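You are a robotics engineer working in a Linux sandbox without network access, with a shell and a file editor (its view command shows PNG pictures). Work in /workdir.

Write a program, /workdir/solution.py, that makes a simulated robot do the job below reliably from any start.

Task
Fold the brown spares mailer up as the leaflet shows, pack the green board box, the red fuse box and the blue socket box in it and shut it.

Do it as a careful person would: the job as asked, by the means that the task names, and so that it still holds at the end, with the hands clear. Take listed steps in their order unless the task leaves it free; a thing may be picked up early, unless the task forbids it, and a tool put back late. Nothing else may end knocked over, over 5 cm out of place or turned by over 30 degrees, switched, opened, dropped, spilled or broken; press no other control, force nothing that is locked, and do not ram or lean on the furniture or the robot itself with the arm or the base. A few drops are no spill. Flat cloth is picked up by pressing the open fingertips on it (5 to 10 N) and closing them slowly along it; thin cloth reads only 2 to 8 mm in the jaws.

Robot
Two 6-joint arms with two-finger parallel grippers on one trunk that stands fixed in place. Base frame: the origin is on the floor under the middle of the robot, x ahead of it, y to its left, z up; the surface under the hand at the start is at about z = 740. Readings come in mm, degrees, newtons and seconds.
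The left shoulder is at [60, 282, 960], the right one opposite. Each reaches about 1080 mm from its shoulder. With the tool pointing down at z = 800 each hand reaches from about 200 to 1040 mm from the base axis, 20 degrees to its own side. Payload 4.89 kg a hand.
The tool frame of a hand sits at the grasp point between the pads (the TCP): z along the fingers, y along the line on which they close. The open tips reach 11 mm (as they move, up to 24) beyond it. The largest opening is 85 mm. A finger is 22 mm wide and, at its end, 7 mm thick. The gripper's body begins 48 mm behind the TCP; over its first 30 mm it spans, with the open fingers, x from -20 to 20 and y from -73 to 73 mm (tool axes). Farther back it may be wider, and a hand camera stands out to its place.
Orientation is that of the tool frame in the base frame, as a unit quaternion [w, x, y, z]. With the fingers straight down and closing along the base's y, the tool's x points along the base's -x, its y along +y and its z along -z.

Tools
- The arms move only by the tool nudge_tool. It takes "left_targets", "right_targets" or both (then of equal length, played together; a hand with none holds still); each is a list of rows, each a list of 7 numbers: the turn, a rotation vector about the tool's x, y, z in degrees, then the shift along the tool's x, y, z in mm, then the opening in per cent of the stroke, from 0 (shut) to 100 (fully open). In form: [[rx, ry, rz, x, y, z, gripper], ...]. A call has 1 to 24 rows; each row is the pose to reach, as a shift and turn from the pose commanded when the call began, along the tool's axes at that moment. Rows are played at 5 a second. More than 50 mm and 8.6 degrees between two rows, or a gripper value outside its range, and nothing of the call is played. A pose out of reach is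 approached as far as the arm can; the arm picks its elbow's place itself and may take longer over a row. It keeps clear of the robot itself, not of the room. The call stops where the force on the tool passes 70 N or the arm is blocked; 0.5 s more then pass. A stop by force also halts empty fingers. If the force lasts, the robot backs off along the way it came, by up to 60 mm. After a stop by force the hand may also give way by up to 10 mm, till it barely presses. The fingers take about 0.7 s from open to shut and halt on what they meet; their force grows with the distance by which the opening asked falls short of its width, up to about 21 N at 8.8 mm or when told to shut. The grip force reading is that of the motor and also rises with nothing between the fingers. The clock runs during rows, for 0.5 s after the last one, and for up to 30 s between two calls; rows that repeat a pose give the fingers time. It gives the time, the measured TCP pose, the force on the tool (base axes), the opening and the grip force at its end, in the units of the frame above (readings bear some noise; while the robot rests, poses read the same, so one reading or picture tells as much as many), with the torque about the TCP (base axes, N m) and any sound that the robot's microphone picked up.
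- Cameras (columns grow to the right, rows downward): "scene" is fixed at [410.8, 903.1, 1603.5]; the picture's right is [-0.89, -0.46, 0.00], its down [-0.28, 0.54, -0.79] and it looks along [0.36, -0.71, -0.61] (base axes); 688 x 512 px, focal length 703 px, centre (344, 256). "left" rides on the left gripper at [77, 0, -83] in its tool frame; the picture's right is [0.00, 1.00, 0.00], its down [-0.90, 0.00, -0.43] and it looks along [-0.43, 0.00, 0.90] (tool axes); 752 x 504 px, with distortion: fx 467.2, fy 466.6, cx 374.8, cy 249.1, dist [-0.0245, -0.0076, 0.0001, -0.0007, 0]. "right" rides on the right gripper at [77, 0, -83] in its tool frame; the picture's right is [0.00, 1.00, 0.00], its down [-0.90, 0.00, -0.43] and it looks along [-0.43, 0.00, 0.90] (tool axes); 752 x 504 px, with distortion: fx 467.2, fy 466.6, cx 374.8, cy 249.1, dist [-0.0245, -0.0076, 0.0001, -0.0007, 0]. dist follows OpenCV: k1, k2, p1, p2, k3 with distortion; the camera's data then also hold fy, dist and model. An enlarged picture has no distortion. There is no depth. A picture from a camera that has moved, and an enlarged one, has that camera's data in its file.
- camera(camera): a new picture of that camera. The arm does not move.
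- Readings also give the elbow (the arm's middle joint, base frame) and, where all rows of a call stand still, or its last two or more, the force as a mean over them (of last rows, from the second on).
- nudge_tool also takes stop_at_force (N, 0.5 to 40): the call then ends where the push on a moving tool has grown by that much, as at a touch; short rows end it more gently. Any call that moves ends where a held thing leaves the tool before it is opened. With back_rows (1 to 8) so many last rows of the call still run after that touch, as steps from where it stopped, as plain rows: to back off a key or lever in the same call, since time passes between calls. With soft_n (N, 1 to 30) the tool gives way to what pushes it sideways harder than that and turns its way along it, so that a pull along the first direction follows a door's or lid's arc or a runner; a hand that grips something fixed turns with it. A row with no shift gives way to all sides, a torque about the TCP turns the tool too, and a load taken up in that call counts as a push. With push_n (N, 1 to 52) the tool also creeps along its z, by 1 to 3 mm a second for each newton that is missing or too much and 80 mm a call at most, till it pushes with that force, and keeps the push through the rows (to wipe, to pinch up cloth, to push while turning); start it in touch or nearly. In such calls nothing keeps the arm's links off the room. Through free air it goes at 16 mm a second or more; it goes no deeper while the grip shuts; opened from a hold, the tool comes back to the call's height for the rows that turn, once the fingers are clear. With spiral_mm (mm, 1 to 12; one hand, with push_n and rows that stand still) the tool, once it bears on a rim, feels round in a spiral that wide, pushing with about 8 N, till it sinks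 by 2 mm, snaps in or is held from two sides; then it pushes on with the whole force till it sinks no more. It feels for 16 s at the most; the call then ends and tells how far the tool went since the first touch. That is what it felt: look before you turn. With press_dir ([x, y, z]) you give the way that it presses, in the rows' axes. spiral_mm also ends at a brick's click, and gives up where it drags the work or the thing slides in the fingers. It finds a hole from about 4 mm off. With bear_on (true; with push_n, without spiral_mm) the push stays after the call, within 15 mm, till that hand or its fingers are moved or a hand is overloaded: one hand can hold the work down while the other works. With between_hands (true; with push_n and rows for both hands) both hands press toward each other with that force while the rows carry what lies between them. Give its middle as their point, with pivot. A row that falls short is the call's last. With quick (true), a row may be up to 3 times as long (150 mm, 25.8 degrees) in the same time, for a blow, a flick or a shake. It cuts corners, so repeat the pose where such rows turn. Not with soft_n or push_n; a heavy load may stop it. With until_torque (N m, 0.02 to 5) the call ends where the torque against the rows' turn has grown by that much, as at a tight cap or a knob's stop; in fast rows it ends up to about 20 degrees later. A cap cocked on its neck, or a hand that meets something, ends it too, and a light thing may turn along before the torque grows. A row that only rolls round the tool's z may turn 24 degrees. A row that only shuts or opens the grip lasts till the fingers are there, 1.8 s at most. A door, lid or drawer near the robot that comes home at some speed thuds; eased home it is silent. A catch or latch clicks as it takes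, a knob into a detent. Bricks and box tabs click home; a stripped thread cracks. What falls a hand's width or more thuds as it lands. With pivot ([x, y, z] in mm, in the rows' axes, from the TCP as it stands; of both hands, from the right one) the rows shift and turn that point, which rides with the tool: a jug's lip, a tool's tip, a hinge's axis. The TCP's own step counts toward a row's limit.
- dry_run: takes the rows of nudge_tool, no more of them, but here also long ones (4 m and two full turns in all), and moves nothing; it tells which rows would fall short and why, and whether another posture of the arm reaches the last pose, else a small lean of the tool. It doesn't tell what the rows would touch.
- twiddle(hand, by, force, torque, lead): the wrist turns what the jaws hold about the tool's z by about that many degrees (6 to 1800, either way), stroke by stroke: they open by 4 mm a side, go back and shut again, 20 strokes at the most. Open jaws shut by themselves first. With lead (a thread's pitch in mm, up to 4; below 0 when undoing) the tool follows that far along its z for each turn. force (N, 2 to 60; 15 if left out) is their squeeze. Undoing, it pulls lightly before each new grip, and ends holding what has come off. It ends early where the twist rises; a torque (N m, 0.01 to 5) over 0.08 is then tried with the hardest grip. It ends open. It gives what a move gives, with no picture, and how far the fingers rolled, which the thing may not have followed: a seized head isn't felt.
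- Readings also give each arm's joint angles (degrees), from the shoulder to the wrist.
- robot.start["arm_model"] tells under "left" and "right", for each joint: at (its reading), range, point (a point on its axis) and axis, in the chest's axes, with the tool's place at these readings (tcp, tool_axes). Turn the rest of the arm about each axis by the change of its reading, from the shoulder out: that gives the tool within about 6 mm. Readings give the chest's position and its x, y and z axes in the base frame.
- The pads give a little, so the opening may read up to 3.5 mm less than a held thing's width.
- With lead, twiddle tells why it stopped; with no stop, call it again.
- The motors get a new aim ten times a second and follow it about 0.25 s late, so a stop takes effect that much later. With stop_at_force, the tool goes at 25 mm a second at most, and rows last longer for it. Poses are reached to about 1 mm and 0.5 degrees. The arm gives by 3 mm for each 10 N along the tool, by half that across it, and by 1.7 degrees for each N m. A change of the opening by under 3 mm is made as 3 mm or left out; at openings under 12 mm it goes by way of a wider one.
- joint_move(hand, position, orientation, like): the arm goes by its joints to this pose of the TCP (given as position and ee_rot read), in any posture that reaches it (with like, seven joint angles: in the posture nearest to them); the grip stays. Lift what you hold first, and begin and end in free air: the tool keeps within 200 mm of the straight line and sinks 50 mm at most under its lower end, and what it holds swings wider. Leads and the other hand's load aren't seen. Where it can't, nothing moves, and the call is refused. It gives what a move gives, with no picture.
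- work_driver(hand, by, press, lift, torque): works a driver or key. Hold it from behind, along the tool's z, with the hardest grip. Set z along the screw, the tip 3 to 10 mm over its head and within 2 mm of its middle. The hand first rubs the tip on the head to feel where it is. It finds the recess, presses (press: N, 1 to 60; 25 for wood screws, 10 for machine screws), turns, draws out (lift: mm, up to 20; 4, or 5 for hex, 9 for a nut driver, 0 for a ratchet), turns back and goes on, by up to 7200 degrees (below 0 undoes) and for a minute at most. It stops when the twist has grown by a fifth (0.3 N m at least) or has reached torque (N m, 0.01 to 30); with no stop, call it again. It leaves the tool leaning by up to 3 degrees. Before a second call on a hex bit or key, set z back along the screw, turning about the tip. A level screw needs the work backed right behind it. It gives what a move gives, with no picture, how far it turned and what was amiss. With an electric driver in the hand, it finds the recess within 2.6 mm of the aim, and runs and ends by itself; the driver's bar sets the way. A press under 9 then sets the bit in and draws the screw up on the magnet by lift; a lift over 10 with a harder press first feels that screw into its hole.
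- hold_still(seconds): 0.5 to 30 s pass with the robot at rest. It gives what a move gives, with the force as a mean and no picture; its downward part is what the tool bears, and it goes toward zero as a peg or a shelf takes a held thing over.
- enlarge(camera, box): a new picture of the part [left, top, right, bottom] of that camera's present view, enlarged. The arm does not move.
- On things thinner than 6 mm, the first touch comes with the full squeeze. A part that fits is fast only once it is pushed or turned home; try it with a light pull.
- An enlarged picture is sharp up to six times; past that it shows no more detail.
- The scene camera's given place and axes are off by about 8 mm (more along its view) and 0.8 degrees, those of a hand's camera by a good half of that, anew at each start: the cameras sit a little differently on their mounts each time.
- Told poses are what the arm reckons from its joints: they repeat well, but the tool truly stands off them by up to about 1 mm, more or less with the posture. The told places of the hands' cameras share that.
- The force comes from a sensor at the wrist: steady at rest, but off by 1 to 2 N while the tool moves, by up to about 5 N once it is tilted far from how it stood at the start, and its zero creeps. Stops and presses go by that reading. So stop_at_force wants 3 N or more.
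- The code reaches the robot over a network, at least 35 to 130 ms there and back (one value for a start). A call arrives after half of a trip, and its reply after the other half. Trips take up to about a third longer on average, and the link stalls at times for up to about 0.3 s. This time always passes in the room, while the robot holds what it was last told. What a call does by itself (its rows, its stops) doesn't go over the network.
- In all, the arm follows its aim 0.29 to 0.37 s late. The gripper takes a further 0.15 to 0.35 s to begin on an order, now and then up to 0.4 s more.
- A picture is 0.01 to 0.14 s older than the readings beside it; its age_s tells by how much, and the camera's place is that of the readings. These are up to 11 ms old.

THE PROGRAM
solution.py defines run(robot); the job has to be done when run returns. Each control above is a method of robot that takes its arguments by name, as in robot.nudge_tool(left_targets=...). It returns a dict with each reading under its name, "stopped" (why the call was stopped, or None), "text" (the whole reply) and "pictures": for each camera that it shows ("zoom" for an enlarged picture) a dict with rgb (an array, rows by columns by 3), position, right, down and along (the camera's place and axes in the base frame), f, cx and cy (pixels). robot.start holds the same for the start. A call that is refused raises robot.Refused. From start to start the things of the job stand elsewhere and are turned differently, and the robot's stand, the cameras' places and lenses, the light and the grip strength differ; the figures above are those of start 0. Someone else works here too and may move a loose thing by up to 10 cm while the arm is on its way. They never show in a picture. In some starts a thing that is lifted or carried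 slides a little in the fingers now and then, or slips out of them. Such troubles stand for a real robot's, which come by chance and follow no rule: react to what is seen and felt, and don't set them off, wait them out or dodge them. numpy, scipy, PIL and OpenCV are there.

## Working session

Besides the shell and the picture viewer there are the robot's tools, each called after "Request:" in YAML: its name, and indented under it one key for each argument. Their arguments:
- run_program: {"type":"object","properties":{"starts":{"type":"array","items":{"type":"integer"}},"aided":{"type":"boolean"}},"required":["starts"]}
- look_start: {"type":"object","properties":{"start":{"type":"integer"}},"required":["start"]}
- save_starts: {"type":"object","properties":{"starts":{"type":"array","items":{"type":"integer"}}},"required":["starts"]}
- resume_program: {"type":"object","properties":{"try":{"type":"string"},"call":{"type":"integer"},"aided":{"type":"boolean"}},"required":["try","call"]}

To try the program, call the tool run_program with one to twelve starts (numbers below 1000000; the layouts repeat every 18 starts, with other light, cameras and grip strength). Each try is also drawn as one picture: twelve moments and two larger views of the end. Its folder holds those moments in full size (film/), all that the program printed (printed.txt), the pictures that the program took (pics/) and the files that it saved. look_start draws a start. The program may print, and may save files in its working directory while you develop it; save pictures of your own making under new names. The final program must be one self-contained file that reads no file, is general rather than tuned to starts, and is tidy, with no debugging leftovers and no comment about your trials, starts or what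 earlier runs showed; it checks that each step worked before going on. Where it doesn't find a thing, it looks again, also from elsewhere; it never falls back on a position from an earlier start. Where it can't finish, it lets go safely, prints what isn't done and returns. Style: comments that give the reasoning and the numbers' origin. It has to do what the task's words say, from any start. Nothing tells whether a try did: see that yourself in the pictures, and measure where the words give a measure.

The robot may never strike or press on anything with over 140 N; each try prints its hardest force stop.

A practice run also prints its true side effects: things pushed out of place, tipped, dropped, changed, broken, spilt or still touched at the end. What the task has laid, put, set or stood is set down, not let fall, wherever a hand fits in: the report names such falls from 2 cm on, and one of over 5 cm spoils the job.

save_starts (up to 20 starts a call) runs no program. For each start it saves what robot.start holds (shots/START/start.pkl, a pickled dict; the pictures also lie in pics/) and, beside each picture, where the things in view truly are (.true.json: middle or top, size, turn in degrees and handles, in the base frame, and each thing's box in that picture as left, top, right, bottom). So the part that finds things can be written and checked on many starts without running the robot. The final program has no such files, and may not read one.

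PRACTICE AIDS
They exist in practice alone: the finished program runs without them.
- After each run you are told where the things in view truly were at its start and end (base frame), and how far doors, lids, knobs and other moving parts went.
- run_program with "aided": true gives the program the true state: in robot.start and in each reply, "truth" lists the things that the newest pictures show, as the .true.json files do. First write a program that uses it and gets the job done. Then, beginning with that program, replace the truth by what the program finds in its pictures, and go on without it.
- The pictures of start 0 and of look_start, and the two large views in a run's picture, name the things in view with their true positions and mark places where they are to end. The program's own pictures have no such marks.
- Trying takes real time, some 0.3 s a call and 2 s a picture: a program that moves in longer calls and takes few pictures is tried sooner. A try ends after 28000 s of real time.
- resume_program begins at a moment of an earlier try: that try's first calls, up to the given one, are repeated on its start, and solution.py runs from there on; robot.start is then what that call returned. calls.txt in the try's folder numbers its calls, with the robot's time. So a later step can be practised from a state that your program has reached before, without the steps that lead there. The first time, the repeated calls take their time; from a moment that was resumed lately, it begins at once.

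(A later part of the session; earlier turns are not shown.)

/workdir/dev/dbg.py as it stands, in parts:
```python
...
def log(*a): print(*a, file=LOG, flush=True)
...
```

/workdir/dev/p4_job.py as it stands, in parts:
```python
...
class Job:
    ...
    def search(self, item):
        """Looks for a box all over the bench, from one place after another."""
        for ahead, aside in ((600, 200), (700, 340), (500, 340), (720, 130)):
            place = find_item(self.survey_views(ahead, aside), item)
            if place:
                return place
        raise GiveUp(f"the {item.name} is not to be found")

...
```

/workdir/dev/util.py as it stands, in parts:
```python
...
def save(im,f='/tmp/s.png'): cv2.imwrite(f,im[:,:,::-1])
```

Request:
run_program:
  starts: [24,26,27,28,29,30]
  aided: true

```text
start 24: the program ran to its end; ended at 509 s after 249 calls; force stops 0; side effects: none; picture: runs/042_start24/film.png
truly, at the start (base frame, mm): brown spares mailer middle [741.0, 87.0, 741.0], turned 141.0 degrees; green board box middle [837.0, 374.0, 748.0], turned 86.0 degrees; brown spares mailer inside top [739.0, 84.0, 743.0], turned 141.0 degrees; red fuse box middle [788.0, -162.0, 748.0], turned 104.0 degrees; blue socket box middle [835.0, -269.0, 748.0], turned -100.0 degrees; brown spares mailer right inner wall middle [593.0, 208.0, 741.0], turned to 0.0 degrees (shut 90.0, open 0.0); brown spares mailer right wall top middle [619.0, 187.0, 741.0], turned to 0.0 degrees (shut 90.0, open 0.0); brown spares mailer right outer wall middle [645.0, 166.0, 741.0], turned to -0.0 degrees (shut 90.0, open 0.0); brown spares mailer right back ear middle [600.0, 95.0, 741.0], turned to 0.0 degrees (shut 90.0, open 0.0); brown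 spares mailer right front ear middle [705.0, 224.0, 741.0], turned to -0.0 degrees (shut 90.0, open 0.0); brown spares mailer tuck flap middle [585.0, -104.0, 741.0], turned to -0.0 degrees (shut 90.0, open 0.0); brown spares mailer left lid wing middle [716.0, -109.0, 741.0], turned to 0.0 degrees (shut 90.0, open 0.0); brown spares mailer right lid wing middle [554.0, 23.0, 741.0], turned to 0.0 degrees (shut 90.0, open 0.0); brown spares mailer lid middle [635.0, -42.0, 741.0], turned to -0.0 degrees (shut 90.0, open 0.0); brown spares mailer back wall middle [688.0, 22.0, 741.0], turned to -0.0 degrees (shut 90.0, open 0.0); brown spares mailer front wall middle [794.0, 153.0, 741.0], turned to 0.0 degrees (shut 90.0, open 0.0)
truly, at the end (base frame, mm): brown spares mailer middle [655.0, 4.0, 741.0], turned -89.0 degrees; green board box middle [837.0, 374.0, 748.0], turned 86.0 degrees; brown spares mailer inside top [659.0, 4.0, 743.0], turned -89.0 degrees; red fuse box middle [748.0, -306.0, 748.0], turned 104.0 degrees; blue socket box middle [835.0, -269.0, 748.0], turned -100.0 degrees; brown spares mailer left lid wing middle [709.0, 109.0, 855.0], turned to 0.1 degrees (shut 90.0, open 0.0); brown spares mailer tuck flap middle [710.0, 5.0, 934.0], turned to 1.3 degrees (shut 90.0, open 0.0); brown spares mailer right lid wing middle [711.0, -100.0, 855.0], turned to 0.1 degrees (shut 90.0, open 0.0); brown spares mailer left wall top middle [654.0, 94.0, 803.0], turned to 81.0 degrees (shut 90.0, open 0.0); brown spares mailer right wall top middle [656.0, -86.0, 803.0], turned to 80.6 degrees (shut 90.0, open 0.0); brown spares mailer lid middle [710.0, 5.0, 855.0], turned to 0.4 degrees (shut 90.0, open 0.0); brown spares mailer left front ear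 middle [623.0, 94.0, 771.0], turned to 89.5 degrees (shut 90.0, open 0.0); brown spares mailer left outer wall middle [654.0, 98.0, 772.0], turned to 89.6 degrees (shut 90.0, open 0.0); brown spares mailer right front ear middle [625.0, -86.0, 771.0], turned to 89.5 degrees (shut 90.0, open 0.0); brown spares mailer left inner wall middle [654.0, 91.0, 774.0], turned to 98.2 degrees (shut 90.0, open 0.0); brown spares mailer right outer wall middle [656.0, -89.0, 772.0], turned to 89.6 degrees (shut 90.0, open 0.0)
truly, parts that move: brown spares mailer right inner wall turns from 90 (shut) to 0 (open) degrees: 0 at the start, 0 to 108.5 on the way, 98.6 at the end; brown spares mailer right wall top turns from 90 (shut) to 0 (open) degrees: 0 at the start, -0.7 to 98.2 on the way, 80.6 at the end; brown spares mailer right outer wall turns from 90 (shut) to 0 (open) degrees: -0 at the start, -0.1 to 90 on the way, 89.6 at the end; brown spares mailer right back ear turns from 90 (shut) to 0 (open) degrees: 0 at the start, -5.1 to 139 on the way, 89.5 at the end; brown spares mailer right front ear turns from 90 (shut) to 0 (open) degrees: -0 at the start, -0 to 155.5 on the way, 89.5 at the end; brown spares mailer tuck flap turns from 90 (shut) to 0 (open) degrees: -0 at the start, -0 to 2.8 on the way, 1.3 at the end; brown spares mailer left lid wing turns from 90 (shut) to 0 (open) degrees: 0 at the start, 0 to 0.1 on the way, 0.1 at the end; brown spares mailer right lid wing turns from 90 (shut) to 0 (open) degrees: 0 at the start, 0 to 0.1 on the way, 0.1 at the end
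Stopped: the green board box does not get into the mailer.  Not done: packing the boxes, turning the wings in, shutting the lid

start 26: the program ran to its end; ended at 688 s after 301 calls; force stops 0; side effects: none; picture: runs/042_start26/film.png
truly, at the start (base frame, mm): brown spares mailer middle [763.0, 98.0, 741.0], turned -99.0 degrees; green board box middle [911.0, 307.0, 748.0], turned 147.0 degrees; brown spares mailer inside top [767.0, 97.0, 743.0], turned -99.0 degrees; red fuse box middle [989.0, -91.0, 748.0], turned 147.0 degrees; blue socket box middle [1018.0, -252.0, 748.0], turned -13.0 degrees; brown spares mailer left front ear middle [699.0, 223.0, 741.0], turned to -0.0 degrees (shut 90.0, open 0.0); brown spares mailer left inner wall middle [793.0, 287.0, 741.0], turned to 0.0 degrees (shut 90.0, open 0.0); brown spares mailer left wall top middle [788.0, 254.0, 741.0], turned to 0.0 degrees (shut 90.0, open 0.0); brown spares mailer left outer wall middle [782.0, 221.0, 741.0], turned to -0.0 degrees (shut 90.0, open 0.0); brown spares mailer left back ear middle [863.0, 197.0, 741.0], turned to 0.0 degrees (shut 90.0, open 0.0); brown spares mailer front wall middle [680.0, 111.0, 741.0], turned to 0.0 degrees (shut 90.0, open 0.0); brown spares mailer right inner wall middle [733.0, -91.0, 741.0], turned to 0.0 degrees (shut 90.0, open 0.0); brown spares mailer back wall middle [846.0, 85.0, 741.0], turned to -0.0 degrees (shut 90.0, open 0.0); brown spares mailer right wall top middle [738.0, -58.0, 741.0], turned to 0.0 degrees (shut 90.0, open 0.0); brown spares mailer left lid wing middle [945.0, 175.0, 741.0], turned to 0.0 degrees (shut 90.0, open 0.0); brown spares mailer right front ear middle [663.0,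 -1.0, 741.0], turned to -0.0 degrees (shut 90.0, open 0.0)
truly, at the end (base frame, mm): brown spares mailer left wall top middle [658.0, 92.0, 803.0], turned to 80.9 degrees (shut 90.0, open 0.0); brown spares mailer right wall top middle [661.0, -89.0, 803.0], turned to 80.2 degrees (shut 90.0, open 0.0); brown spares mailer left lid wing middle [659.0, 80.0, 779.0], turned to 98.9 degrees (shut 90.0, open 0.0); brown spares mailer left outer wall middle [658.0, 95.0, 772.0], turned to 89.6 degrees (shut 90.0, open 0.0); brown spares mailer right lid wing middle [661.0, -79.0, 779.0], turned to 93.9 degrees (shut 90.0, open 0.0); brown spares mailer left inner wall middle [658.0, 88.0, 774.0], turned to 98.3 degrees (shut 90.0, open 0.0); brown spares mailer right outer wall middle [661.0, -92.0, 772.0], turned to 89.6 degrees (shut 90.0, open 0.0); brown spares mailer right inner wall middle [661.0, -85.0, 774.0], turned to 99.0 degrees (shut 90.0, open 0.0); brown spares mailer lid middle [660.0, 2.0, 801.0], turned to 90.4 degrees (shut 90.0, open 0.0); brown spares mailer tuck flap middle [608.0, 1.0, 773.0], turned to 89.2 degrees (shut 90.0, open 0.0); brown spares mailer front wall middle [605.0, 1.0, 772.0], turned to 89.2 degrees (shut 90.0, open 0.0); brown spares mailer back wall middle [713.0, 2.0, 772.0], turned to 91.2 degrees (shut 90.0, open 0.0)
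truly, parts that move: brown spares mailer left front ear turns from 90 (shut) to 0 (open) degrees: -0 at the start, -0.7 to 151.1 on the way, 89.5 at the end; brown spares mailer left inner wall turns from 90 (shut) to 0 (open) degrees: 0 at the start, -0.1 to 109 on the way, 98.3 at the end; brown spares mailer left wall top turns from 90 (shut) to 0 (open) degrees: 0 at the start, -0.2 to 98.1 on the way, 80.9 at the end; brown spares mailer left outer wall turns from 90 (shut) to 0 (open) degrees: -0 at the start, -0 to 90.3 on the way, 89.6 at the end; brown spares mailer left back ear turns from 90 (shut) to 0 (open) degrees: 0 at the start, -1.2 to 144.2 on the way, 89.5 at the end; brown spares mailer front wall turns from 90 (shut) to 0 (open) degrees: 0 at the start, -0.2 to 134.6 on the way, 89.2 at the end; brown spares mailer right inner wall turns from 90 (shut) to 0 (open) degrees: 0 at the start, 0 to 107.4 on the way, 99 at the end; brown spares mailer back wall turns from 90 (shut) to 0 (open) degrees: -0 at the start, -0.4 to 91.3 on the way, 91.2 at the end
The mailer is folded, packed and shut.

start 27: the program ran to its end; ended at 360 s after 149 calls; force stops 0; side effects: none; picture: runs/042_start27/film.png
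truly, at the start (base frame, mm): brown spares mailer middle [675.0, 4.0, 741.0], turned -85.0 degrees; green board box middle [927.0, 264.0, 748.0], turned 43.0 degrees; brown spares mailer inside top [679.0, 4.0, 743.0], turned -85.0 degrees; red fuse box middle [874.0, -230.0, 748.0], turned 3.0 degrees; blue socket box middle [783.0, -346.0, 748.0], turned 179.0 degrees; brown spares mailer right inner wall middle [690.0, -187.0, 741.0], turned to 0.0 degrees (shut 90.0, open 0.0); brown spares mailer left wall top middle [662.0, 161.0, 741.0], turned to 0.0 degrees (shut 90.0, open 0.0); brown spares mailer left inner wall middle [660.0, 194.0, 741.0], turned to 0.0 degrees (shut 90.0, open 0.0); brown spares mailer left outer wall middle [665.0, 128.0, 741.0], turned to -0.0 degrees (shut 90.0, open 0.0); brown spares mailer right wall top middle [687.0, -153.0, 741.0], turned to 0.0 degrees (shut 90.0, open 0.0); brown spares mailer left front ear middle [583.0, 111.0, 741.0], turned to -0.0 degrees (shut 90.0, open 0.0); brown spares mailer left back ear middle [749.0, 124.0, 741.0], turned to 0.0 degrees (shut 90.0, open 0.0); brown spares mailer right outer wall middle [684.0, -120.0, 741.0], turned to -0.0 degrees (shut 90.0, open 0.0); brown spares mailer right front ear middle [601.0, -116.0, 741.0], turned to -0.0 degrees (shut 90.0, open 0.0); brown spares mailer front wall middle [591.0, -3.0, 741.0], turned to -0.0 degrees (shut 90.0, open 0.0); brown spares mailer right back ear middle [767.0, -103.0, 741.0], turned to 0.0 degrees (shut 90.0, open 0.0)
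truly, at the end (base frame, mm): brown spares mailer middle [600.0, -3.0, 742.0], turned -91.0 degrees; green board box middle [927.0, 264.0, 748.0], turned 43.0 degrees; brown spares mailer inside top [604.0, -3.0, 743.0], turned -91.0 degrees; red fuse box middle [874.0, -230.0, 748.0], turned 3.0 degrees; blue socket box middle [783.0, -346.0, 748.0], turned 179.0 degrees; brown spares mailer left lid wing middle [676.0, 100.0, 853.0], turned to -0.8 degrees (shut 90.0, open 0.0); brown spares mailer left inner wall middle [601.0, 100.0, 807.0], turned to 66.9 degrees (shut 90.0, open 0.0); brown spares mailer right front ear middle [563.0, -94.0, 775.0], turned to 88.4 degrees (shut 90.0, open 0.0); brown spares mailer tuck flap middle [688.0, -4.0, 931.0], turned to 1.3 degrees (shut 90.0, open 0.0); brown spares mailer right lid wing middle [673.0, -109.0, 854.0], turned to 0.0 degrees (shut 90.0, open 0.0); brown spares mailer left wall top middle [602.0, 128.0, 793.0], turned to 39.6 degrees (shut 90.0, open 0.0); brown spares mailer lid middle [674.0, -4.0, 853.0], turned to -1.2 degrees (shut 90.0, open 0.0); brown spares mailer right back ear middle [635.0, -97.0, 774.0], turned to 80.9 degrees (shut 90.0, open 0.0); brown spares mailer left front ear middle [565.0, 88.0, 775.0], turned to 87.2 degrees (shut 90.0, open 0.0); brown spares mailer front wall middle [540.0, -3.0, 771.0], turned to 79.0 degrees (shut 90.0, open 0.0); brown spares mailer left back ear middle [637.0, 89.0, 774.0], turned to 84.1 degrees (shut 90.0, open 0.0)
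truly, parts that move: brown spares mailer right inner wall turns from 90 (shut) to 0 (open) degrees: 0 at the start, 0 to 1 on the way, 0.9 at the end; brown spares mailer left wall top turns from 90 (shut) to 0 (open) degrees: 0 at the start, 0 to 76.8 on the way, 39.6 at the end; brown spares mailer left inner wall turns from 90 (shut) to 0 (open) degrees: 0 at the start, 0 to 112.5 on the way, 66.9 at the end; brown spares mailer left outer wall turns from 90 (shut) to 0 (open) degrees: -0 at the start, -0 to 90.1 on the way, 89.8 at the end; brown spares mailer right wall top turns from 90 (shut) to 0 (open) degrees: 0 at the start, -0.6 to 0 on the way, -0.2 at the end; brown spares mailer left front ear turns from 90 (shut) to 0 (open) degrees: -0 at the start, -0 to 152.5 on the way, 87.2 at the end; brown spares mailer left back ear turns from 90 (shut) to 0 (open) degrees: 0 at the start, -1.2 to 144.7 on the way, 84.1 at the end; brown spares mailer right outer wall turns from 90 (shut) to 0 (open) degrees: -0 at the start, -0 to 1 on the way, 0.8 at the end
Stopped: the left wall's tabs do not click into their slots.  Not done: locking the side walls, packing the boxes, turning the wings in, shutting the lid

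start 28: the program ran to its end; ended at 657 s after 289 calls; force stops 0; side effects: none; picture: runs/042_start28/film.png
truly, at the start (base frame, mm): brown spares mailer middle [762.0, -92.0, 741.0], turned -98.0 degrees; green board box middle [920.0, 238.0, 748.0], turned 76.0 degrees; brown spares mailer inside top [766.0, -93.0, 743.0], turned -98.0 degrees; red fuse box middle [923.0, -313.0, 748.0], turned -18.0 degrees; blue socket box middle [1046.0, -281.0, 748.0], turned -49.0 degrees; brown spares mailer left front ear middle [696.0, 32.0, 741.0], turned to -0.0 degrees (shut 90.0, open 0.0); brown spares mailer front wall middle [678.0, -80.0, 741.0], turned to 0.0 degrees (shut 90.0, open 0.0); brown spares mailer left inner wall middle [789.0, 97.0, 741.0], turned to 0.0 degrees (shut 90.0, open 0.0); brown spares mailer left wall top middle [784.0, 64.0, 741.0], turned to 0.0 degrees (shut 90.0, open 0.0); brown spares mailer left outer wall middle [779.0, 31.0, 741.0], turned to -0.0 degrees (shut 90.0, open 0.0); brown spares mailer right front ear middle [664.0, -193.0, 741.0], turned to -0.0 degrees (shut 90.0, open 0.0); brown spares mailer right inner wall middle [735.0, -281.0, 741.0], turned to 0.0 degrees (shut 90.0, open 0.0); brown spares mailer right wall top middle [740.0, -248.0, 741.0], turned to 0.0 degrees (shut 90.0, open 0.0); brown spares mailer right outer wall middle [744.0, -215.0, 741.0], turned to -0.0 degrees (shut 90.0, open 0.0); brown spares mailer left back ear middle [860.0, 9.0, 741.0], turned to 0.0 degrees (shut 90.0, open 0.0)
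truly, at the end (base frame, mm): brown spares mailer left wall top middle [709.0, 93.0, 803.0], turned to 82.6 degrees (shut 90.0, open 0.0); brown spares mailer right wall top middle [712.0, -87.0, 803.0], turned to 79.8 degrees (shut 90.0, open 0.0); brown spares mailer left lid wing middle [710.0, 81.0, 779.0], turned to 98.9 degrees (shut 90.0, open 0.0); brown spares mailer right lid wing middle [712.0, -77.0, 779.0], turned to 96.3 degrees (shut 90.0, open 0.0); brown spares mailer left outer wall middle [709.0, 96.0, 772.0], turned to 89.6 degrees (shut 90.0, open 0.0); brown spares mailer left inner wall middle [709.0, 89.0, 773.0], turned to 96.7 degrees (shut 90.0, open 0.0); brown spares mailer right outer wall middle [712.0, -91.0, 772.0], turned to 89.6 degrees (shut 90.0, open 0.0); brown spares mailer right inner wall middle [712.0, -84.0, 774.0], turned to 99.5 degrees (shut 90.0, open 0.0); brown spares mailer lid middle [711.0, 3.0, 801.0], turned to 90.5 degrees (shut 90.0, open 0.0); brown spares mailer tuck flap middle [659.0, 2.0, 772.0], turned to 89.1 degrees (shut 90.0, open 0.0); brown spares mailer front wall middle [656.0, 2.0, 772.0], turned to 89.2 degrees (shut 90.0, open 0.0); brown spares mailer back wall middle [764.0, 4.0, 772.0], turned to 91.1 degrees (shut 90.0, open 0.0)
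truly, parts that move: brown spares mailer left front ear turns from 90 (shut) to 0 (open) degrees: -0 at the start, -1.5 to 151.9 on the way, 89.5 at the end; brown spares mailer front wall turns from 90 (shut) to 0 (open) degrees: 0 at the start, -0.2 to 135.1 on the way, 89.2 at the end; brown spares mailer left inner wall turns from 90 (shut) to 0 (open) degrees: 0 at the start, 0 to 99 on the way, 96.7 at the end; brown spares mailer left wall top turns from 90 (shut) to 0 (open) degrees: 0 at the start, -0.6 to 98.2 on the way, 82.6 at the end; brown spares mailer left outer wall turns from 90 (shut) to 0 (open) degrees: -0 at the start, -0 to 90.3 on the way, 89.6 at the end; brown spares mailer right front ear turns from 90 (shut) to 0 (open) degrees: -0 at the start, -1.5 to 154 on the way, 89.5 at the end; brown spares mailer right inner wall turns from 90 (shut) to 0 (open) degrees: 0 at the start, 0 to 109.2 on the way, 99.5 at the end; brown spares mailer right wall top turns from 90 (shut) to 0 (open) degrees: 0 at the start, 0 to 98.4 on the way, 79.8 at the end
The mailer is folded, packed and shut.

start 29: the program ran to its end; ended at 702 s after 306 calls; force stops 0; side effects: none; picture: runs/042_start29/film.png
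truly, at the start (base frame, mm): brown spares mailer middle [777.0, -24.0, 741.0], turned 3.0 degrees; green board box middle [1028.0, 338.0, 748.0], turned 79.0 degrees; brown spares mailer inside top [777.0, -20.0, 743.0], turned 3.0 degrees; red fuse box middle [875.0, -185.0, 748.0], turned -164.0 degrees; blue socket box middle [941.0, -357.0, 748.0], turned -41.0 degrees; brown spares mailer left front ear middle [668.0, -113.0, 741.0], turned to -0.0 degrees (shut 90.0, open 0.0); brown spares mailer left lid wing middle [664.0, 139.0, 741.0], turned to 0.0 degrees (shut 90.0, open 0.0); brown spares mailer tuck flap middle [765.0, 223.0, 741.0], turned to -0.0 degrees (shut 90.0, open 0.0); brown spares mailer left back ear middle [659.0, 53.0, 741.0], turned to 0.0 degrees (shut 90.0, open 0.0); brown spares mailer left inner wall middle [586.0, -34.0, 741.0], turned to -0.0 degrees (shut 90.0, open 0.0); brown spares mailer left wall top middle [620.0, -32.0, 741.0], turned to -0.0 degrees (shut 90.0, open 0.0); brown spares mailer lid middle [769.0, 144.0, 741.0], turned to -0.0 degrees (shut 90.0, open 0.0); brown spares mailer front wall middle [782.0, -108.0, 741.0], turned to 0.0 degrees (shut 90.0, open 0.0); brown spares mailer left outer wall middle [653.0, -30.0, 741.0], turned to -0.0 degrees (shut 90.0, open 0.0); brown spares mailer back wall middle [773.0, 61.0, 741.0], turned to -0.0 degrees (shut 90.0, open 0.0); brown spares mailer right lid wing middle [873.0, 149.0, 741.0], turned to 0.0 degrees (shut 90.0, open 0.0)
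truly, at the end (base frame, mm): brown spares mailer right wall top middle [659.0, -90.0, 803.0], turned to 80.3 degrees (shut 90.0, open 0.0); brown spares mailer left wall top middle [659.0, 90.0, 803.0], turned to 80.6 degrees (shut 90.0, open 0.0); brown spares mailer right lid wing middle [659.0, -79.0, 779.0], turned to 96.8 degrees (shut 90.0, open 0.0); brown spares mailer left lid wing middle [660.0, 80.0, 779.0], turned to 95.8 degrees (shut 90.0, open 0.0); brown spares mailer right outer wall middle [659.0, -94.0, 772.0], turned to 89.6 degrees (shut 90.0, open 0.0); brown spares mailer right inner wall middle [659.0, -86.0, 774.0], turned to 99.0 degrees (shut 90.0, open 0.0); brown spares mailer left outer wall middle [659.0, 93.0, 772.0], turned to 89.6 degrees (shut 90.0, open 0.0); brown spares mailer left inner wall middle [659.0, 86.0, 774.0], turned to 98.6 degrees (shut 90.0, open 0.0); brown spares mailer lid middle [659.0, 0.0, 801.0], turned to 90.7 degrees (shut 90.0, open 0.0); brown spares mailer tuck flap middle [607.0, 0.0, 772.0], turned to 88.8 degrees (shut 90.0, open 0.0); brown spares mailer front wall middle [604.0, 0.0, 772.0], turned to 89.3 degrees (shut 90.0, open 0.0); brown spares mailer back wall middle [712.0, 0.0, 772.0], turned to 91.1 degrees (shut 90.0, open 0.0)
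truly, parts that move: brown spares mailer left front ear turns from 90 (shut) to 0 (open) degrees: -0 at the start, -0.2 to 150.1 on the way, 89.5 at the end; brown spares mailer left lid wing turns from 90 (shut) to 0 (open) degrees: 0 at the start, 0 to 163.8 on the way, 95.8 at the end; brown spares mailer tuck flap turns from 90 (shut) to 0 (open) degrees: -0 at the start, -0.9 to 116.2 on the way, 88.8 at the end; brown spares mailer left back ear turns from 90 (shut) to 0 (open) degrees: 0 at the start, -1.2 to 148.5 on the way, 89.5 at the end; brown spares mailer left inner wall turns from 90 (shut) to 0 (open) degrees: -0 at the start, -0.3 to 107.6 on the way, 98.6 at the end; brown spares mailer left wall top turns from 90 (shut) to 0 (open) degrees: -0 at the start, -0.3 to 98.1 on the way, 80.6 at the end; brown spares mailer lid turns from 90 (shut) to 0 (open) degrees: -0 at the start, -0.7 to 90.8 on the way, 90.7 at the end; brown spares mailer front wall turns from 90 (shut) to 0 (open) degrees: 0 at the start, -0.3 to 132.3 on the way, 89.3 at the end
The mailer is folded, packed and shut.

start 30: the program ran to its end; ended at 668 s after 289 calls; force stops 0; side effects: none; picture: runs/042_start30/film.png
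truly, at the start (base frame, mm): brown spares mailer middle [714.0, 127.0, 741.0], turned -84.0 degrees; green board box middle [860.0, 342.0, 748.0], turned 48.0 degrees; brown spares mailer inside top [718.0, 128.0, 743.0], turned -84.0 degrees; red fuse box middle [985.0, -190.0, 748.0], turned -153.0 degrees; blue socket box middle [887.0, -124.0, 748.0], turned 87.0 degrees; brown spares mailer left front ear middle [621.0, 233.0, 741.0], turned to -0.0 degrees (shut 90.0, open 0.0); brown spares mailer left inner wall middle [696.0, 318.0, 741.0], turned to 0.0 degrees (shut 90.0, open 0.0); brown spares mailer left wall top middle [699.0, 285.0, 741.0], turned to 0.0 degrees (shut 90.0, open 0.0); brown spares mailer left outer wall middle [702.0, 251.0, 741.0], turned to -0.0 degrees (shut 90.0, open 0.0); brown spares mailer left back ear middle [786.0, 249.0, 741.0], turned to 0.0 degrees (shut 90.0, open 0.0); brown spares mailer front wall middle [631.0, 119.0, 741.0], turned to 0.0 degrees (shut 90.0, open 0.0); brown spares mailer right inner wall middle [733.0, -63.0, 741.0], turned to 0.0 degrees (shut 90.0, open 0.0); brown spares mailer right wall top middle [730.0, -30.0, 741.0], turned to 0.0 degrees (shut 90.0, open 0.0); brown spares mailer back wall middle [799.0, 136.0, 741.0], turned to -0.0 degrees (shut 90.0, open 0.0); brown spares mailer right front ear middle [643.0, 6.0, 741.0], turned to -0.0 degrees (shut 90.0, open 0.0); brown spares mailer left lid wing middle [871.0, 248.0, 741.0], turned to 0.0 degrees (shut 90.0, open 0.0)
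truly, at the end (base frame, mm): brown spares mailer left wall top middle [657.0, 96.0, 803.0], turned to 81.0 degrees (shut 90.0, open 0.0); brown spares mailer right wall top middle [655.0, -84.0, 803.0], turned to 80.5 degrees (shut 90.0, open 0.0); brown spares mailer left lid wing middle [657.0, 85.0, 780.0], turned to 98.1 degrees (shut 90.0, open 0.0); brown spares mailer right lid wing middle [656.0, -74.0, 779.0], turned to 95.3 degrees (shut 90.0, open 0.0); brown spares mailer left outer wall middle [657.0, 100.0, 772.0], turned to 89.6 degrees (shut 90.0, open 0.0); brown spares mailer left inner wall middle [657.0, 93.0, 774.0], turned to 98.2 degrees (shut 90.0, open 0.0); brown spares mailer right outer wall middle [655.0, -87.0, 772.0], turned to 89.6 degrees (shut 90.0, open 0.0); brown spares mailer right inner wall middle [655.0, -80.0, 774.0], turned to 98.7 degrees (shut 90.0, open 0.0); brown spares mailer lid middle [656.0, 6.0, 802.0], turned to 89.7 degrees (shut 90.0, open 0.0); brown spares mailer tuck flap middle [605.0, 7.0, 774.0], turned to 89.9 degrees (shut 90.0, open 0.0); brown spares mailer front wall middle [602.0, 7.0, 772.0], turned to 89.2 degrees (shut 90.0, open 0.0); brown spares mailer back wall middle [710.0, 6.0, 772.0], turned to 91.2 degrees (shut 90.0, open 0.0)
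truly, parts that move: brown spares mailer left front ear turns from 90 (shut) to 0 (open) degrees: -0 at the start, -0 to 150.5 on the way, 89.5 at the end; brown spares mailer left inner wall turns from 90 (shut) to 0 (open) degrees: 0 at the start, -0.1 to 108.8 on the way, 98.2 at the end; brown spares mailer left wall top turns from 90 (shut) to 0 (open) degrees: 0 at the start, -0.1 to 98.1 on the way, 81 at the end; brown spares mailer left outer wall turns from 90 (shut) to 0 (open) degrees: -0 at the start, -0 to 90.3 on the way, 89.6 at the end; brown spares mailer left back ear turns from 90 (shut) to 0 (open) degrees: 0 at the start, -1.2 to 146.1 on the way, 89.5 at the end; brown spares mailer front wall turns from 90 (shut) to 0 (open) degrees: 0 at the start, -0.2 to 132.2 on the way, 89.2 at the end; brown spares mailer right inner wall turns from 90 (shut) to 0 (open) degrees: 0 at the start, 0 to 109.1 on the way, 98.7 at the end; brown spares mailer right wall top turns from 90 (shut) to 0 (open) degrees: 0 at the start, -0.7 to 98.3 on the way, 80.5 at the end
The mailer is folded, packed and shut.
```

```bash
cd /workdir; python3 dev/sum.py 6 | cut -c1-700; awk '/===== pack/,0' runs/042_start24/log.txt | cut -c1-170 | head -40
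```

```text
042_start24 drags 4 setdowns 1 letgo 0 [place_b fit 0.86 err [1. 1.] -0.0] [place_b fit 0.86 err [ 0.7 -0.6] 0.2] [place_b fit 0.83 err [-0.  -0.8] 0.0] [place_b fit 0.83 err [-0.7 -0.9] -0.0] held b88 f89 click@1 [roll_side@172 (right hand): the held thing left the tool] [roll_side@173 (right hand): the held thing left the tool] click@1 [FAILED pack GiveUp('the green board box does not get into the mailer')] END 249
042_start26 drags 2 setdowns 5 letgo 0 [miss survey red] [place_b fit 0.85 err [ 0.3 -0.5] 0.2] [place_b fit 0.84 err [-1.3 -1. ] -0.2] held b85 f85 click@3 click@2 [shut_lid@296 (left hand): the held thing left the tool;] END 301
042_start27 drags 2 setdowns 0 letgo 2 [place_b fit 0.84 err [-0.8  0.1] 0.4] [place_b fit 0.83 err [-0.6 -1. ] 0.1] held b91 f88 click@8 [FAILED lock_sides GiveUp("the left wall's tabs do not click into their slots")] END 149
042_start28 drags 2 setdowns 3 letgo 1 [survey fit 0.94 err [ 4.6 -7.9] -0.2] [place_b fit 0.83 err [ 0.1 -0.3] 0.0] [place_b fit 0.82 err [-0.2 -0.2] -0.4] held b88 f87 [roll_side@137 (left hand): the held thing left the tool;] click@1 click@2 [lock_si fit 0.86 err [0.4 0.9] -0.2] [stow@195 (right hand): the held thing left the tool] [pack fit 0.87 err [0.6 0.8] -0.2] [shut_lid@284 (left hand): the held thing left the tool;] [shut fit 0.82 err [0.  0.6] -0.1 lid=79] END 289
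042_start29 drags 2 setdowns 5 letgo 0 [place_b fit 0.85 err [-1.  -0.4] 0.3] held b86 f89 click@2 [roll_side@169 (right hand): the held thing left the tool] click@1 [pick@206 (right hand): the force on the tool change] [shut_lid@301 (left hand): the held thing left the tool;] END 306
042_start30 drags 2 setdowns 5 letgo 0 [survey fit 0.98 err [-4.7  0.4] 0.2] [place_b fit 0.83 err [-0.  -0.6] 0.6] [place_b fit 0.84 err [-1.9  0.2] 0.6] held b86 f87 click@2 click@1 [shut_lid@284 (left hand): the held thing left the tool;] END 289
===== pack after call 183
184 grips:1049 DRY  every row is in reach
185 pick:1066 |l -396 -134 290 F1 0 1 w85|r 404 -137 290 F-1 1 -1 w85 | M 0 -1 1 y0.8 t0|
186 pick:1067 |l -357 187 124 F0 0 0 w85 | M 0 -1 1 y0.8 t0|
ITEM green board box 837 375 87 ('err [-0.6  0.4  8. ] -1', 'tilt', 0, True)
188 pick:1079 |l -396 -134 289 F0 0 0 w85 | M 0 -1 1 y0.8 t0|
189 survey_views:676 |l -195 -54 330 F0 0 0 w85|r 204 -56 330 F0 0 0 w85 | M 0 -1 1 y0.8 t0|
ITEM green board box 853 363 179 ('err [ 16.4 -10.5   8. ] 87', 'tilt', 0, True)
192 grips:1049 DRY  every row is in reach
193 pick:1066 |l -396 -134 290 F1 0 0 w85|r 404 -137 290 F-1 0 0 w85 | M 0 -1 1 y0.8 t0|
194 pick:1067 |l -358 188 125 F1 0 0 w85 | M 0 -1 1 y0.8 t0|
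ITEM green board box 837 374 87 ('err [-0.4  0.4  8. ] -1', 'tilt', 0, True)
196 pick:1079 |l -396 -134 290 F1 0 0 w85 | M 0 -1 1 y0.8 t0|
197 survey_views:676 |l -195 -55 329 F0 -1 0 w85|r 204 -57 329 F0 0 0 w85 | M 0 -1 1 y0.8 t0|
ITEM green board box 853 363 179 ('err [ 16.2 -10.4   8. ] 87', 'tilt', 0, True)
200 grips:1049 DRY  every row is in reach
201 pick:1066 |l -396 -134 290 F0 0 0 w85|r 404 -137 290 F-1 0 0 w85 | M 0 -1 1 y0.8 t0|
202 pick:1067 |l -358 187 125 F0 0 0 w85 | M 0 -1 1 y0.8 t0|
ITEM green board box 838 374 87 ('err [-0.2  0.5  8. ] -1', 'tilt', 0, True)
204 pick:1079 |l -396 -134 290 F0 0 0 w85 | M 0 -1 1 y0.8 t0|
205 survey_views:676 |l -195 -55 329 F0 0 0 w85|r 204 -57 329 F0 0 -1 w85 | M 0 -1 1 y0.8 t0|
ITEM green board box 853 363 178 ('err [ 16.2 -10.6   8. ] 88', 'tilt', 0, True)
208 grips:1049 DRY  every row is in reach
209 pick:1066 |l -396 -134 290 F1 0 0 w85|r 404 -138 289 F0 1 0 w85 | M 0 -1 1 y0.8 t0|
210 pick:1067 |l -358 187 125 F1 -1 0 w85 | M 0 -1 1 y0.8 t0|
ITEM green board box 838 374 87 ('err [-0.1  0.7  8. ] -1', 'tilt', 0, True)
212 pick:1079 |l -396 -134 290 F1 0 0 w85 | M 0 -1 1 y0.8 t0|
213 survey_views:676 |l -195 -55 330 F1 -1 0 w85|r 204 -56 329 F0 0 0 w85 | M 0 -1 1 y0.8 t0|
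ITEM green board box 853 363 178 ('err [ 16.4 -10.7   8. ] 88', 'tilt', 0, True)
216 grips:1049 DRY  every row is in reach
217 pick:1066 |l -396 -134 290 F1 0 0 w85|r 404 -137 290 F-1 0 0 w85 | M 0 -1 1 y0.8 t0|
218 pick:1067 |l -357 187 125 F0 0 0 w85 | M 0 -1 1 y0.8 t0|
ITEM green board box 837 374 87 ('err [-0.2  0.3  8. ] -1', 'tilt', 0, True)
220 pick:1079 |l -396 -134 290 F1 0 0 w85 | M 0 -1 1 y0.8 t0|
221 survey_views:676 |l -196 -55 330 F0 0 0 w85|r 204 -56 330 F0 0 0 w85 | M 0 -1 1 y0.8 t0|
ITEM green board box 853 363 179 ('err [ 16.3 -10.7   8. ] 87', 'tilt', 0, True)
224 grips:1049 DRY  every row is in reach
225 pick:1066 |l -396 -134 290 F0 0 0 w85|r 404 -137 290 F-1 0 0 w85 | M 0 -1 1 y0.8 t0|
226 pick:1067 |l -357 187 125 F1 0 0 w85 | M 0 -1 1 y0.8 t0|
ITEM green board box 837 374 87 ('err [-0.4  0.4  8. ] -1', 'tilt', 0, True)
```

```bash
cd /workdir; awk '/===== turn_ears_in/,0' runs/042_start27/log.txt | grep -vE "fold_ear:" | cut -c1-170 | head -70
```

```text
===== turn_ears_in after call 72
 73 fold_ears:898 |l -25 -60 25 F0 0 0 w50 | M -0 -2 1 y0.2 t0|
 74 fold_ears:899 |l -25 -54 25 F0 0 0 w3 | M -2 -0 2 y0.2 t0|bw=78 fw=90
 83 fold_ears:903 |l -25 -54 25 F-1 0 0 w3 | M -1 -1 2 y0.0 t0|
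 84 fold_ears:904 |l -75 -60 111 F0 0 -1 w50|r 164 -16 135 F1 -2 -1 w0 | M -1 0 1 y0.0 t0|fw=79
 85 look:711 |l -174 25 303 F0 0 0 w85|r 175 25 303 F0 0 -1 w85 | M -1 0 1 y0.0 t0|
SEE fit 0.96 at 595 -1 -90.2 err [-0.4 -0.7] 0.2 back=72 front=79 |  t0.2
FLAP right front ear 86 88.4 True
FLAP right back ear 80 80.8 True
 88 fold_ears:898 |r 24 -59 25 F1 -1 0 w50 | M -0 -1 1 y0.2 t0|
 89 fold_ears:899 |r 25 -54 25 F1 -1 0 w3 | M 2 0 2 y0.2 t1|fw=90
 98 fold_ears:903 |r 25 -54 25 F1 -1 0 w3 | M 2 0 2 y0.0 t1|
 99 fold_ears:904 |l -165 -14 135 F0 0 -1 w0|r 75 -59 112 F1 -1 0 w50 | M 2 0 1 y0.0 t0|fw=79
100 look:711 |l -174 25 303 F-1 0 0 w85|r 176 25 302 F0 -1 0 w85 | M 2 0 1 y0.0 t0|
SEE fit 0.97 at 595 -3 -90.3 err [-0.1 -0.8] 0.3 back=73 front=79 |  t0.1
FLAP left front ear 90 89.1 True
FLAP left back ear 82 84.0 True
===== lock_sides after call 102
103 hold_ears:928 |r 90 -19 71 F1 0 -1 w40 | M -0 -1 1 y0.3 t0|
104 hold_ears:929 |r 91 11 29 F1 0 -1 w3 | M -1 1 2 y-0.7 t0|rbe=88
105 hold_ears:941 |r 90 11 29 F1 0 13 w3 | M -1 1 2 y-0.7 t0|
106 hold_ears:941 |r 89 10 27 F0 -6 24 w3 | M -1 1 2 y-0.7 t0|bw=75
107 hold_ears:941 |r 89 7 23 F1 -12 29 w3 | M -1 1 1 y-0.7 t0|bw=81 rbe=90
108 hold_ears:941 |r 89 10 14 F1 -6 17 w3 | M -1 4 1 y-0.7 t0|bw=91 fw=88
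109 hold_ears:942 |r 89 10 14 F0 -4 8 w3 | M -1 4 1 y-0.7 t0|
110 has_room:970 DRY  every row is in reach
111 roll_side:976 |l -274 -47 85 F-1 0 0 w0|r 89 6 13 F0 -3 10 w3 | M -1 0 1 y0.3 t0|
112 roll_side:977 |l -210 -47 -38 F-1 0 -1 w0|r 89 6 13 F0 -2 6 w3 | M -1 1 2 y0.3 t0|
113 roll_side:978 |l -101 -9 100 F-3 0 -1 w0|r 90 7 13 F0 0 8 w3 | M -0 2 2 y-0.7 t0|lbe=89 liw=6 low=84 lwt=7
114 roll_side:982 |l -90 -8 69 F1 1 2 w56|r 90 6 13 F2 -1 8 w3 | M -0 1 2 y-0.7 t0|liw=30 llw=-3 low=88 lwt=59
115 roll_side:984 |l -88 -8 57 F-1 1 3 w48|r 90 6 13 F1 1 8 w3 | M -0 1 2 y-0.7 t0|liw=34 low=84 lwt=77
116 roll_side:984 |l -84 -8 46 F0 1 5 w42|r 90 6 13 F1 0 7 w3 | M -0 1 2 y-0.7 t0|liw=57 lwt=74
117 roll_side:984 |l -80 -9 30 F0 0 2 w37|r 90 6 13 F2 1 8 w3 | M -0 1 2 y-0.7 t0|liw=77 low=87 lwt=67
118 roll_side:984 |l -80 -9 17 F-1 1 2 w33|r 90 6 13 F1 0 8 w3 | M -0 1 2 y-0.7 t0|liw=85 lwt=69
119 roll_side:987 |l -80 -9 16 F-1 0 1 w33|r 90 6 13 F1 1 7 w3 | M -0 1 2 y-0.7 t0|
120 roll_side:990 |l -83 -9 16 F0 0 0 w23|r 90 6 13 F2 -1 8 w3 | M -0 1 2 y-0.7 t0|liw=95 low=89
121 roll_side:990 |l -87 -9 18 F1 0 0 w17|r 90 6 13 F1 2 8 w3 | M -0 1 2 y-0.7 t0|liw=101
122 click_in:996 |l -90 -9 20 F0 0 -4 w9|r 90 6 13 F2 0 8 w3 | M -0 1 3 y-0.7 t1|liw=111
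123 click_in:997 |l -90 -8 17 F-3 -5 17 w9|r 90 6 13 F1 1 5 w3 | M -0 1 2 y-0.7 t0|
124 click_in:1000 |l -89 -9 18 F1 0 0 w17|r 90 6 13 F1 0 6 w3 | M -0 1 2 y-0.7 t0|liw=106
125 click_in:996 |l -90 -8 20 F-3 -1 -3 w9|r 90 7 13 F2 0 6 w3 | M -0 2 3 y-0.7 t1|liw=112
126 click_in:997 |l -90 -8 18 F-3 -1 14 w9|r 90 6 13 F1 2 7 w3 | M -0 2 2 y-0.7 t0|
127 click_in:1000 |l -89 -9 18 F0 0 0 w17|r 90 6 13 F1 0 6 w3 | M -0 2 2 y-0.7 t0|liw=106
128 click_in:996 |l -90 -8 21 F-2 -1 -3 w9|r 90 7 13 F2 1 7 w3 | M -0 2 3 y-0.7 t1|liw=112
129 click_in:997 |l -90 -8 18 F-3 -5 15 w9|r 90 7 13 F1 2 8 w3 | M -0 2 1 y-0.7 t0|
130 click_in:1000 |l -89 -9 18 F0 0 -1 w17|r 90 7 13 F1 -1 5 w3 | M -0 2 2 y-0.7 t0|liw=106
131 click_in:996 |l -90 -9 21 F-3 -1 -5 w9|r 90 7 13 F2 1 7 w3 | M -0 2 3 y-0.7 t1|liw=112
132 click_in:997 |l -90 -8 18 F-4 -5 16 w9|r 90 7 13 F2 2 6 w3 | M -0 2 1 y-0.7 t0|
133 click_in:1000 |l -90 -8 18 F0 0 0 w17|r 90 7 13 F1 -2 8 w3 | M -0 2 2 y-0.7 t0|liw=107
134 click_in:996 |l -90 -9 20 F-1 -1 0 w9|r 90 6 13 F2 0 6 w3 | M -0 1 3 y-0.7 t1|liw=112
135 click_in:997 |l -90 -8 18 F-3 -3 17 w9|r 90 6 13 F2 1 6 w3 | M -0 1 2 y-0.7 t0|
136 click_in:1000 |l -89 -8 18 F1 0 -1 w17|r 90 6 13 F1 -1 7 w3 | M -0 2 2 y-0.7 t0|liw=106
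137 click_in:996 |l -90 -8 20 F0 0 -4 w9|r 90 6 13 F2 0 6 w3 | M -0 1 3 y-0.7 t1|liw=112
138 click_in:997 |l -90 -8 18 F-4 -4 18 w9|r 90 6 13 F1 1 7 w3 | M -0 2 1 y-0.7 t0|
139 click_in:1000 |l -90 -9 18 F1 0 -1 w17|r 90 6 13 F1 0 5 w3 | M -0 1 2 y-0.7 t0|liw=106
140 click_in:996 |l -90 -8 21 F-3 -1 0 w9|r 90 7 13 F2 1 6 w3 | M -0 2 3 y-0.7 t1|liw=112
141 click_in:997 |l -90 -8 18 F-4 -4 16 w9|r 90 6 13 F1 1 7 w3 | M -0 1 2 y-0.7 t0|
142 click_in:1000 |l -89 -8 18 F0 1 0 w17|r 90 6 13 F1 1 7 w3 | M -0 1 2 y-0.7 t0|liw=106
143 click_in:996 |l -90 -9 21 F0 0 -3 w9|r 90 6 13 F2 -1 7 w3 | M -0 1 3 y-0.7 t1|liw=112
144 click_in:997 |l -90 -8 18 F-3 -5 20 w9|r 90 7 12 F1 1 5 w3 | M -0 1 1 y-0.7 t0|
145 click_in:1000 |l -89 -9 18 F1 1 0 w17|r 90 6 12 F0 0 6 w3 | M -0 1 2 y-0.7 t0|liw=106
FAILED lock_sides GiveUp("the left wall's tabs do not click into their slots")
148 let_go:598 |l -89 -8 159 F0 0 -1 w33|r 90 6 12 F0 2 6 w3 | M -0 1 2 y-0.7 t0|lwt=66
149 let_go:598 |r 90 -39 134 F1 0 -2 w19 | M -0 1 2 y-0.7 t0|fw=79 lbe=84 liw=67 lwt=40 lid=-1 rbe=81
END 149
```

```bash
cd /workdir; cat > dev/roll.py <<'E'
import sys,glob,re
for d in sorted(glob.glob('/workdir/runs/*'),key=lambda d:[int(x) for x in re.findall(r'\d+',d)])[-int(sys.argv[1]):]:
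    try: L=open(d+'/log.txt').read().split('\n')
    except: continue
    A={}; k=0; o=''; prev=None
    for i,l in enumerate(L):
        ch=re.findall(r'\b([lr]?[a-z]{2,3})=(-?\d+)',l.split('|')[-1]) if not l.startswith('SEE') else []
        A.update(ch)
        if 'roll_side' in l:
            m=re.search(r'\|([lr]) (-?\d+) (-?\d+) (\d+) F(-?\d+) (-?\d+) (-?\d+) w(\d+)',l)
            for m in re.finditer(r'\|([lr]) (-?\d+) (-?\d+) (\d+) F(-?\d+) (-?\d+) (-?\d+) w(\d+)',l):
                s=m[1]; z=int(m[4]); w=int(m[8]); x=abs(int(m[2]))
                if 96<z<105 and w<2: o+='\n   %s bw%s fw%s lid%s: up ow%s wt%s iw%s wing%s F%s'%(s,A.get('bw'),A.get('fw'),A.get('lid'),A.get(s+'ow'),A.get(s+'wt'),A.get(s+'iw'),A.get(s+'lw'),m.group(5,6,7))
                if 66<z<72 and w>52: o+=' | V wt%s iw%s wing%s'%(A.get(s+'wt'),A.get(s+'iw'),A.get(s+'lw'))
                if 15<z<20 and 32<w<35 and 'low wt' not in o.split('\n')[-1]: o+=' | low wt%s iw%s'%(A.get(s+'wt'),A.get(s+'iw'))
    if o: print(d.split('/')[-1],o.replace("'",""))
E
python3 dev/roll.py 22; ls runs/042_start24/pics | sed -n 1,80p | tr '\n' ' '
```

```text
034_start17 
   l bw81 fw87 lid1: up ow83 wt7 iw6 wingNone F(-1, 0, -1) | V wt72 iw12 wingNone | low wt86 iw68
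   r bw87 fw89 lid1: up ow84 wt6 iw6 wingNone F(1, 0, -2) | V wt75 iw12 wingNone
035_start3 
   l bw80 fw81 lid1: up ow85 wt6 iw6 wingNone F(-3, -1, 0) | V wt63 iw23 wingNone | low wt76 iw77
035_start7 
   l bw82 fw86 lid1: up ow84 wt7 iw6 wingNone F(-3, -1, 0) | V wt74 iw12 wingNone | low wt88 iw64
   r bw87 fw86 lid1: up ow84 wt7 iw6 wingNone F(0, -1, 0) | V wt75 iw12 wingNone | low wt98 iw54
036_start3 
   l bw92 fw91 lidNone: up ow82 wt10 iw6 wingNone F(-3, -1, 0) | V wt72 iw15 wing-2 | low wt78 iw78
037_start3 
   l bw88 fw88 lidNone: up ow84 wt6 iw6 wingNone F(-3, -1, -1) | low wt98 iw54
   r bw91 fw90 lidNone: up ow84 wt6 iw6 wingNone F(2, 1, -2)
038_start2 
   l bw86 fw91 lid1: up ow84 wt6 iw6 wingNone F(-2, -1, -3) | V wt75 iw12 wingNone | low wt87 iw66
039_start20 
   l bw88 fw87 lid1: up ow81 wt14 iw6 wingNone F(1, -1, -2) | V wt74 iw12 wingNone | low wt98 iw53
039_start22 
   l bw88 fw85 lid1: up ow84 wt6 iw6 wingNone F(-1, 1, -1) | V wt73 iw12 wingNone | low wt96 iw55
   r bw90 fw87 lid1: up ow84 wt6 iw6 wingNone F(0, 0, 1) | V wt75 iw12 wingNone | low wt96 iw54
039_start23 
   l bw88 fw82 lid1: up ow84 wt7 iw6 wingNone F(-1, 0, 0) | V wt73 iw12 wingNone | low wt89 iw63
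   r bw90 fw87 lid1: up ow84 wt6 iw6 wingNone F(2, -1, 0) | V wt74 iw12 wingNone | low wt97 iw54
039_start31 
   l bw84 fw86 lid1: up ow84 wt7 iw6 wingNone F(0, 0, 2) | V wt71 iw12 wingNone | low wt95 iw57
041_start20 
   l bw87 fw87 lidNone: up ow85 wt6 iw6 wingNone F(1, -1, -2) | V wt74 iw12 wingNone | low wt98 iw53
   r bw89 fw87 lidNone: up ow84 wt6 iw6 wingNone F(1, 0, 1) | V wt75 iw12 wingNone | low wt98 iw54
042_start24 
   l bw88 fw89 lid1: up ow84 wt7 iw6 wingNone F(-1, -1, -1) | V wt72 iw12 wingNone | low wt98 iw53
   r bw88 fw89 lid1: up ow84 wt6 iw6 wingNone F(0, 0, 1) | V wt75 iw12 wingNone | low wt97 iw54
042_start26 
   l bw85 fw85 lid1: up ow83 wt7 iw6 wingNone F(-2, -1, 0) | V wt74 iw12 wingNone | low wt98 iw57
   r bw87 fw88 lid1: up ow83 wt7 iw6 wingNone F(1, 0, 1) | V wt74 iw12 wingNone | low wt98 iw55
042_start27 
   l bw91 fw88 lid1: up ow84 wt7 iw6 wingNone F(-3, 0, -1) | V wt59 iw30 wing-3 | low wt69 iw85
042_start28 
   l bw88 fw87 lid1: up ow78 wt22 iw6 wingNone F(-2, -1, 0) | V wt75 iw12 wingNone | low wt98 iw53
   r bw91 fw89 lid1: up ow84 wt6 iw6 wingNone F(-1, 0, 3) | V wt73 iw12 wingNone | low wt97 iw54
042_start29 
   l bw86 fw89 lid1: up ow84 wt7 iw6 wingNone F(-2, 0, -1) | V wt75 iw12 wingNone | low wt97 iw54
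   r bw88 fw91 lid1: up ow84 wt7 iw6 wingNone F(-2, -1, 0) | V wt75 iw12 wingNone | low wt98 iw53
042_start30 
   l bw86 fw87 lid1: up ow84 wt6 iw6 wingNone F(2, 3, -1) | V wt73 iw12 wingNone | low wt98 iw54
   r bw88 fw89 lid1: up ow84 wt6 iw6 wingNone F(2, 1, 0) | V wt75 iw12 wingNone | low wt98 iw54
000_left.json 000_left.png 000_right.json 000_right.png 000_scene.json 000_scene.png 002_left.json 002_left.png 003_right.json 003_right.png 006_left.json 006_left.png 007_right.json 007_right.png 009_left.json 009_left.png 010_right.json 010_right.png 018_right.json 018_right.png 033_left.json 033_left.png 047_left.json 047_left.png 048_right.json 048_right.png 053_left.json 053_left.png 063_left.json 063_left.png 064_right.json 064_right.png 069_left.json 069_left.png 077_left.json 077_left.png 078_right.json 078_right.png 083_left.json 083_left.png 091_left.json 091_left.png 092_right.json 092_right.png 094_left.json 094_left.png 095_right.json 095_right.png 124_left.json 124_left.png 125_right.json 125_right.png 138_left.json 138_left.png 139_right.json 139_right.png 156_left.json 156_left.png 157_right.json 157_right.png 174_left.json 174_left.png 175_right.json 175_right.png 223_left.json 223_left.png 224_right.json 224_right.png 229_left.json 229_left.png 232_left.json 232_left.png 233_right.json 233_right.png 237_left.json 237_left.png 240_left.json 240_left.png 241_right.json 241_right.png 
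```

```bash
cd /workdir; cat dev/off.py; python3 - <<'E'
from PIL import Image
a=[Image.open('/workdir/runs/042_start24/pics/%s.png'%n) for n in ('232_left','233_right')]
s=Image.new('RGB',(1504,504)); s.paste(a[0],(0,0)); s.paste(a[1],(752,0)); s.save('/tmp/s.png')
E
```

```text
"""offline helpers: exec this to get the program's functions"""
import json,pickle,time,glob,sys,os
for _f in ('p1_base','p2_vision'): exec(open('/workdir/dev/%s.py'%_f).read())
np.set_printoptions(precision=1,suppress=True,linewidth=200)
def loadpic(f):
    f=f[:-4] if f.endswith('.png') else f
    c={k:(np.array(v) if isinstance(v,list) else v) for k,v in json.load(open(f+'.json')).items()}
    c['rgb']=cv2.imread(f+'.png')[:,:,::-1].copy(); return c
def pose_of(c,width=85):
    r,d,a=c['right'],c['down'],c['along']
    x=-0.9023*d-0.4311*a; z=-0.4311*d+0.9023*a
    ax=np.c_[x,r,z]; return Pose(c['position']-ax@[77,0,-83],ax,width)
def mkview(f,mount=None,width=85):
    c=loadpic(f); v=View(c,pose_of(c,width),np.zeros(6) if mount is None else mount); v.rgb=c['rgb']; v.c=c
    lens=np.array([[v.focal[0],0,v.centre[0]],[0,v.focal[1],v.centre[1]],[0,0,1]]); v.rgb=cv2.undistort(c['rgb'],lens,c.get('dist',np.zeros(5)))
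    return v
def truth(i):
    T={}
    for c in ('left','right','scene'):
        t=json.load(open(f'/workdir/shots/{i}/pics/000_{c}.true.json'))
        for x in (t['things'] if isinstance(t,dict) else t): T[x['name']]=x
    return T
def draw(v,slabs,colour=None,spacing=6):
    im=v.rgb.copy(); im[v.free==0]//=2
    if slabs:
        _,_,p,n=silhouette(v,slabs,spacing); o=edge_offsets(v.share(colour or BROWN),p,n,3)
        for q,k in zip(p,o): cv2.circle(im,(int(round(q[0])),int(round(q[1]))),1,(0,0,255) if abs(k)<=3 else (255,0,0),-1)
    return im
def wire(v,slabs,im=None):
    im=v.rgb.copy() if im is None else im
    for s in slabs:
        p=v.project(np.array(s.outline,float)@s.axes[:,:2].T+s.origin); cv2.polylines(im,[np.round(p*8).astype(np.int32)],True,(0,0,255),1,cv2.LINE_AA,3)
    return im
def sheet(ims,cols=2,w=752,f='/tmp/s.png'):
    ims=[cv2.resize(i,(w,int(i.shape[0]*w/i.shape[1])),interpolation=cv2.INTER_AREA) for i in ims]
    while len(ims)%cols: ims.append(np.zeros_like(ims[0]))
    cv2.imwrite(f,np.vstack([np.hstack(ims[i:i+cols]) for i in range(0,len(ims),cols)])[:,:,::-1])
def runviews(run):
    """[(call, view, truth)] of a run's hand pictures, with the run's calibration"""
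    d=sorted(glob.glob('/workdir/runs/%s*'%run))[0]
    P=[p for p in pickle.load(open(d+'/pics.pkl','rb')) if p[1]!='scene']
    fs=sorted(f for f in glob.glob(d+'/pics/*.png') if f.endswith(('left.png','right.png')) and not os.path.basename(f).startswith('000'))[-len(P):]
    st=sorted(glob.glob(d+'/state_*.pkl'),key=os.path.getsize)[-1]
    mounts={k[1]:v[1] for k,v in dict((a[1],b) for a,b in pickle.load(open(st,'rb'))[1])['mounts'][1]}
    out=[]
    for (n,cam,w,t),f in zip(P,fs):
        s=-1 if cam=='left' else 1; assert f.endswith(cam+'.png')
        out.append((n,lambda f=f,s=s,w=w:mkview(f,mounts[s].copy(),w[s]),{x['name'].replace('brown spares mailer ',''):x for x in t or []}))
    return out
```

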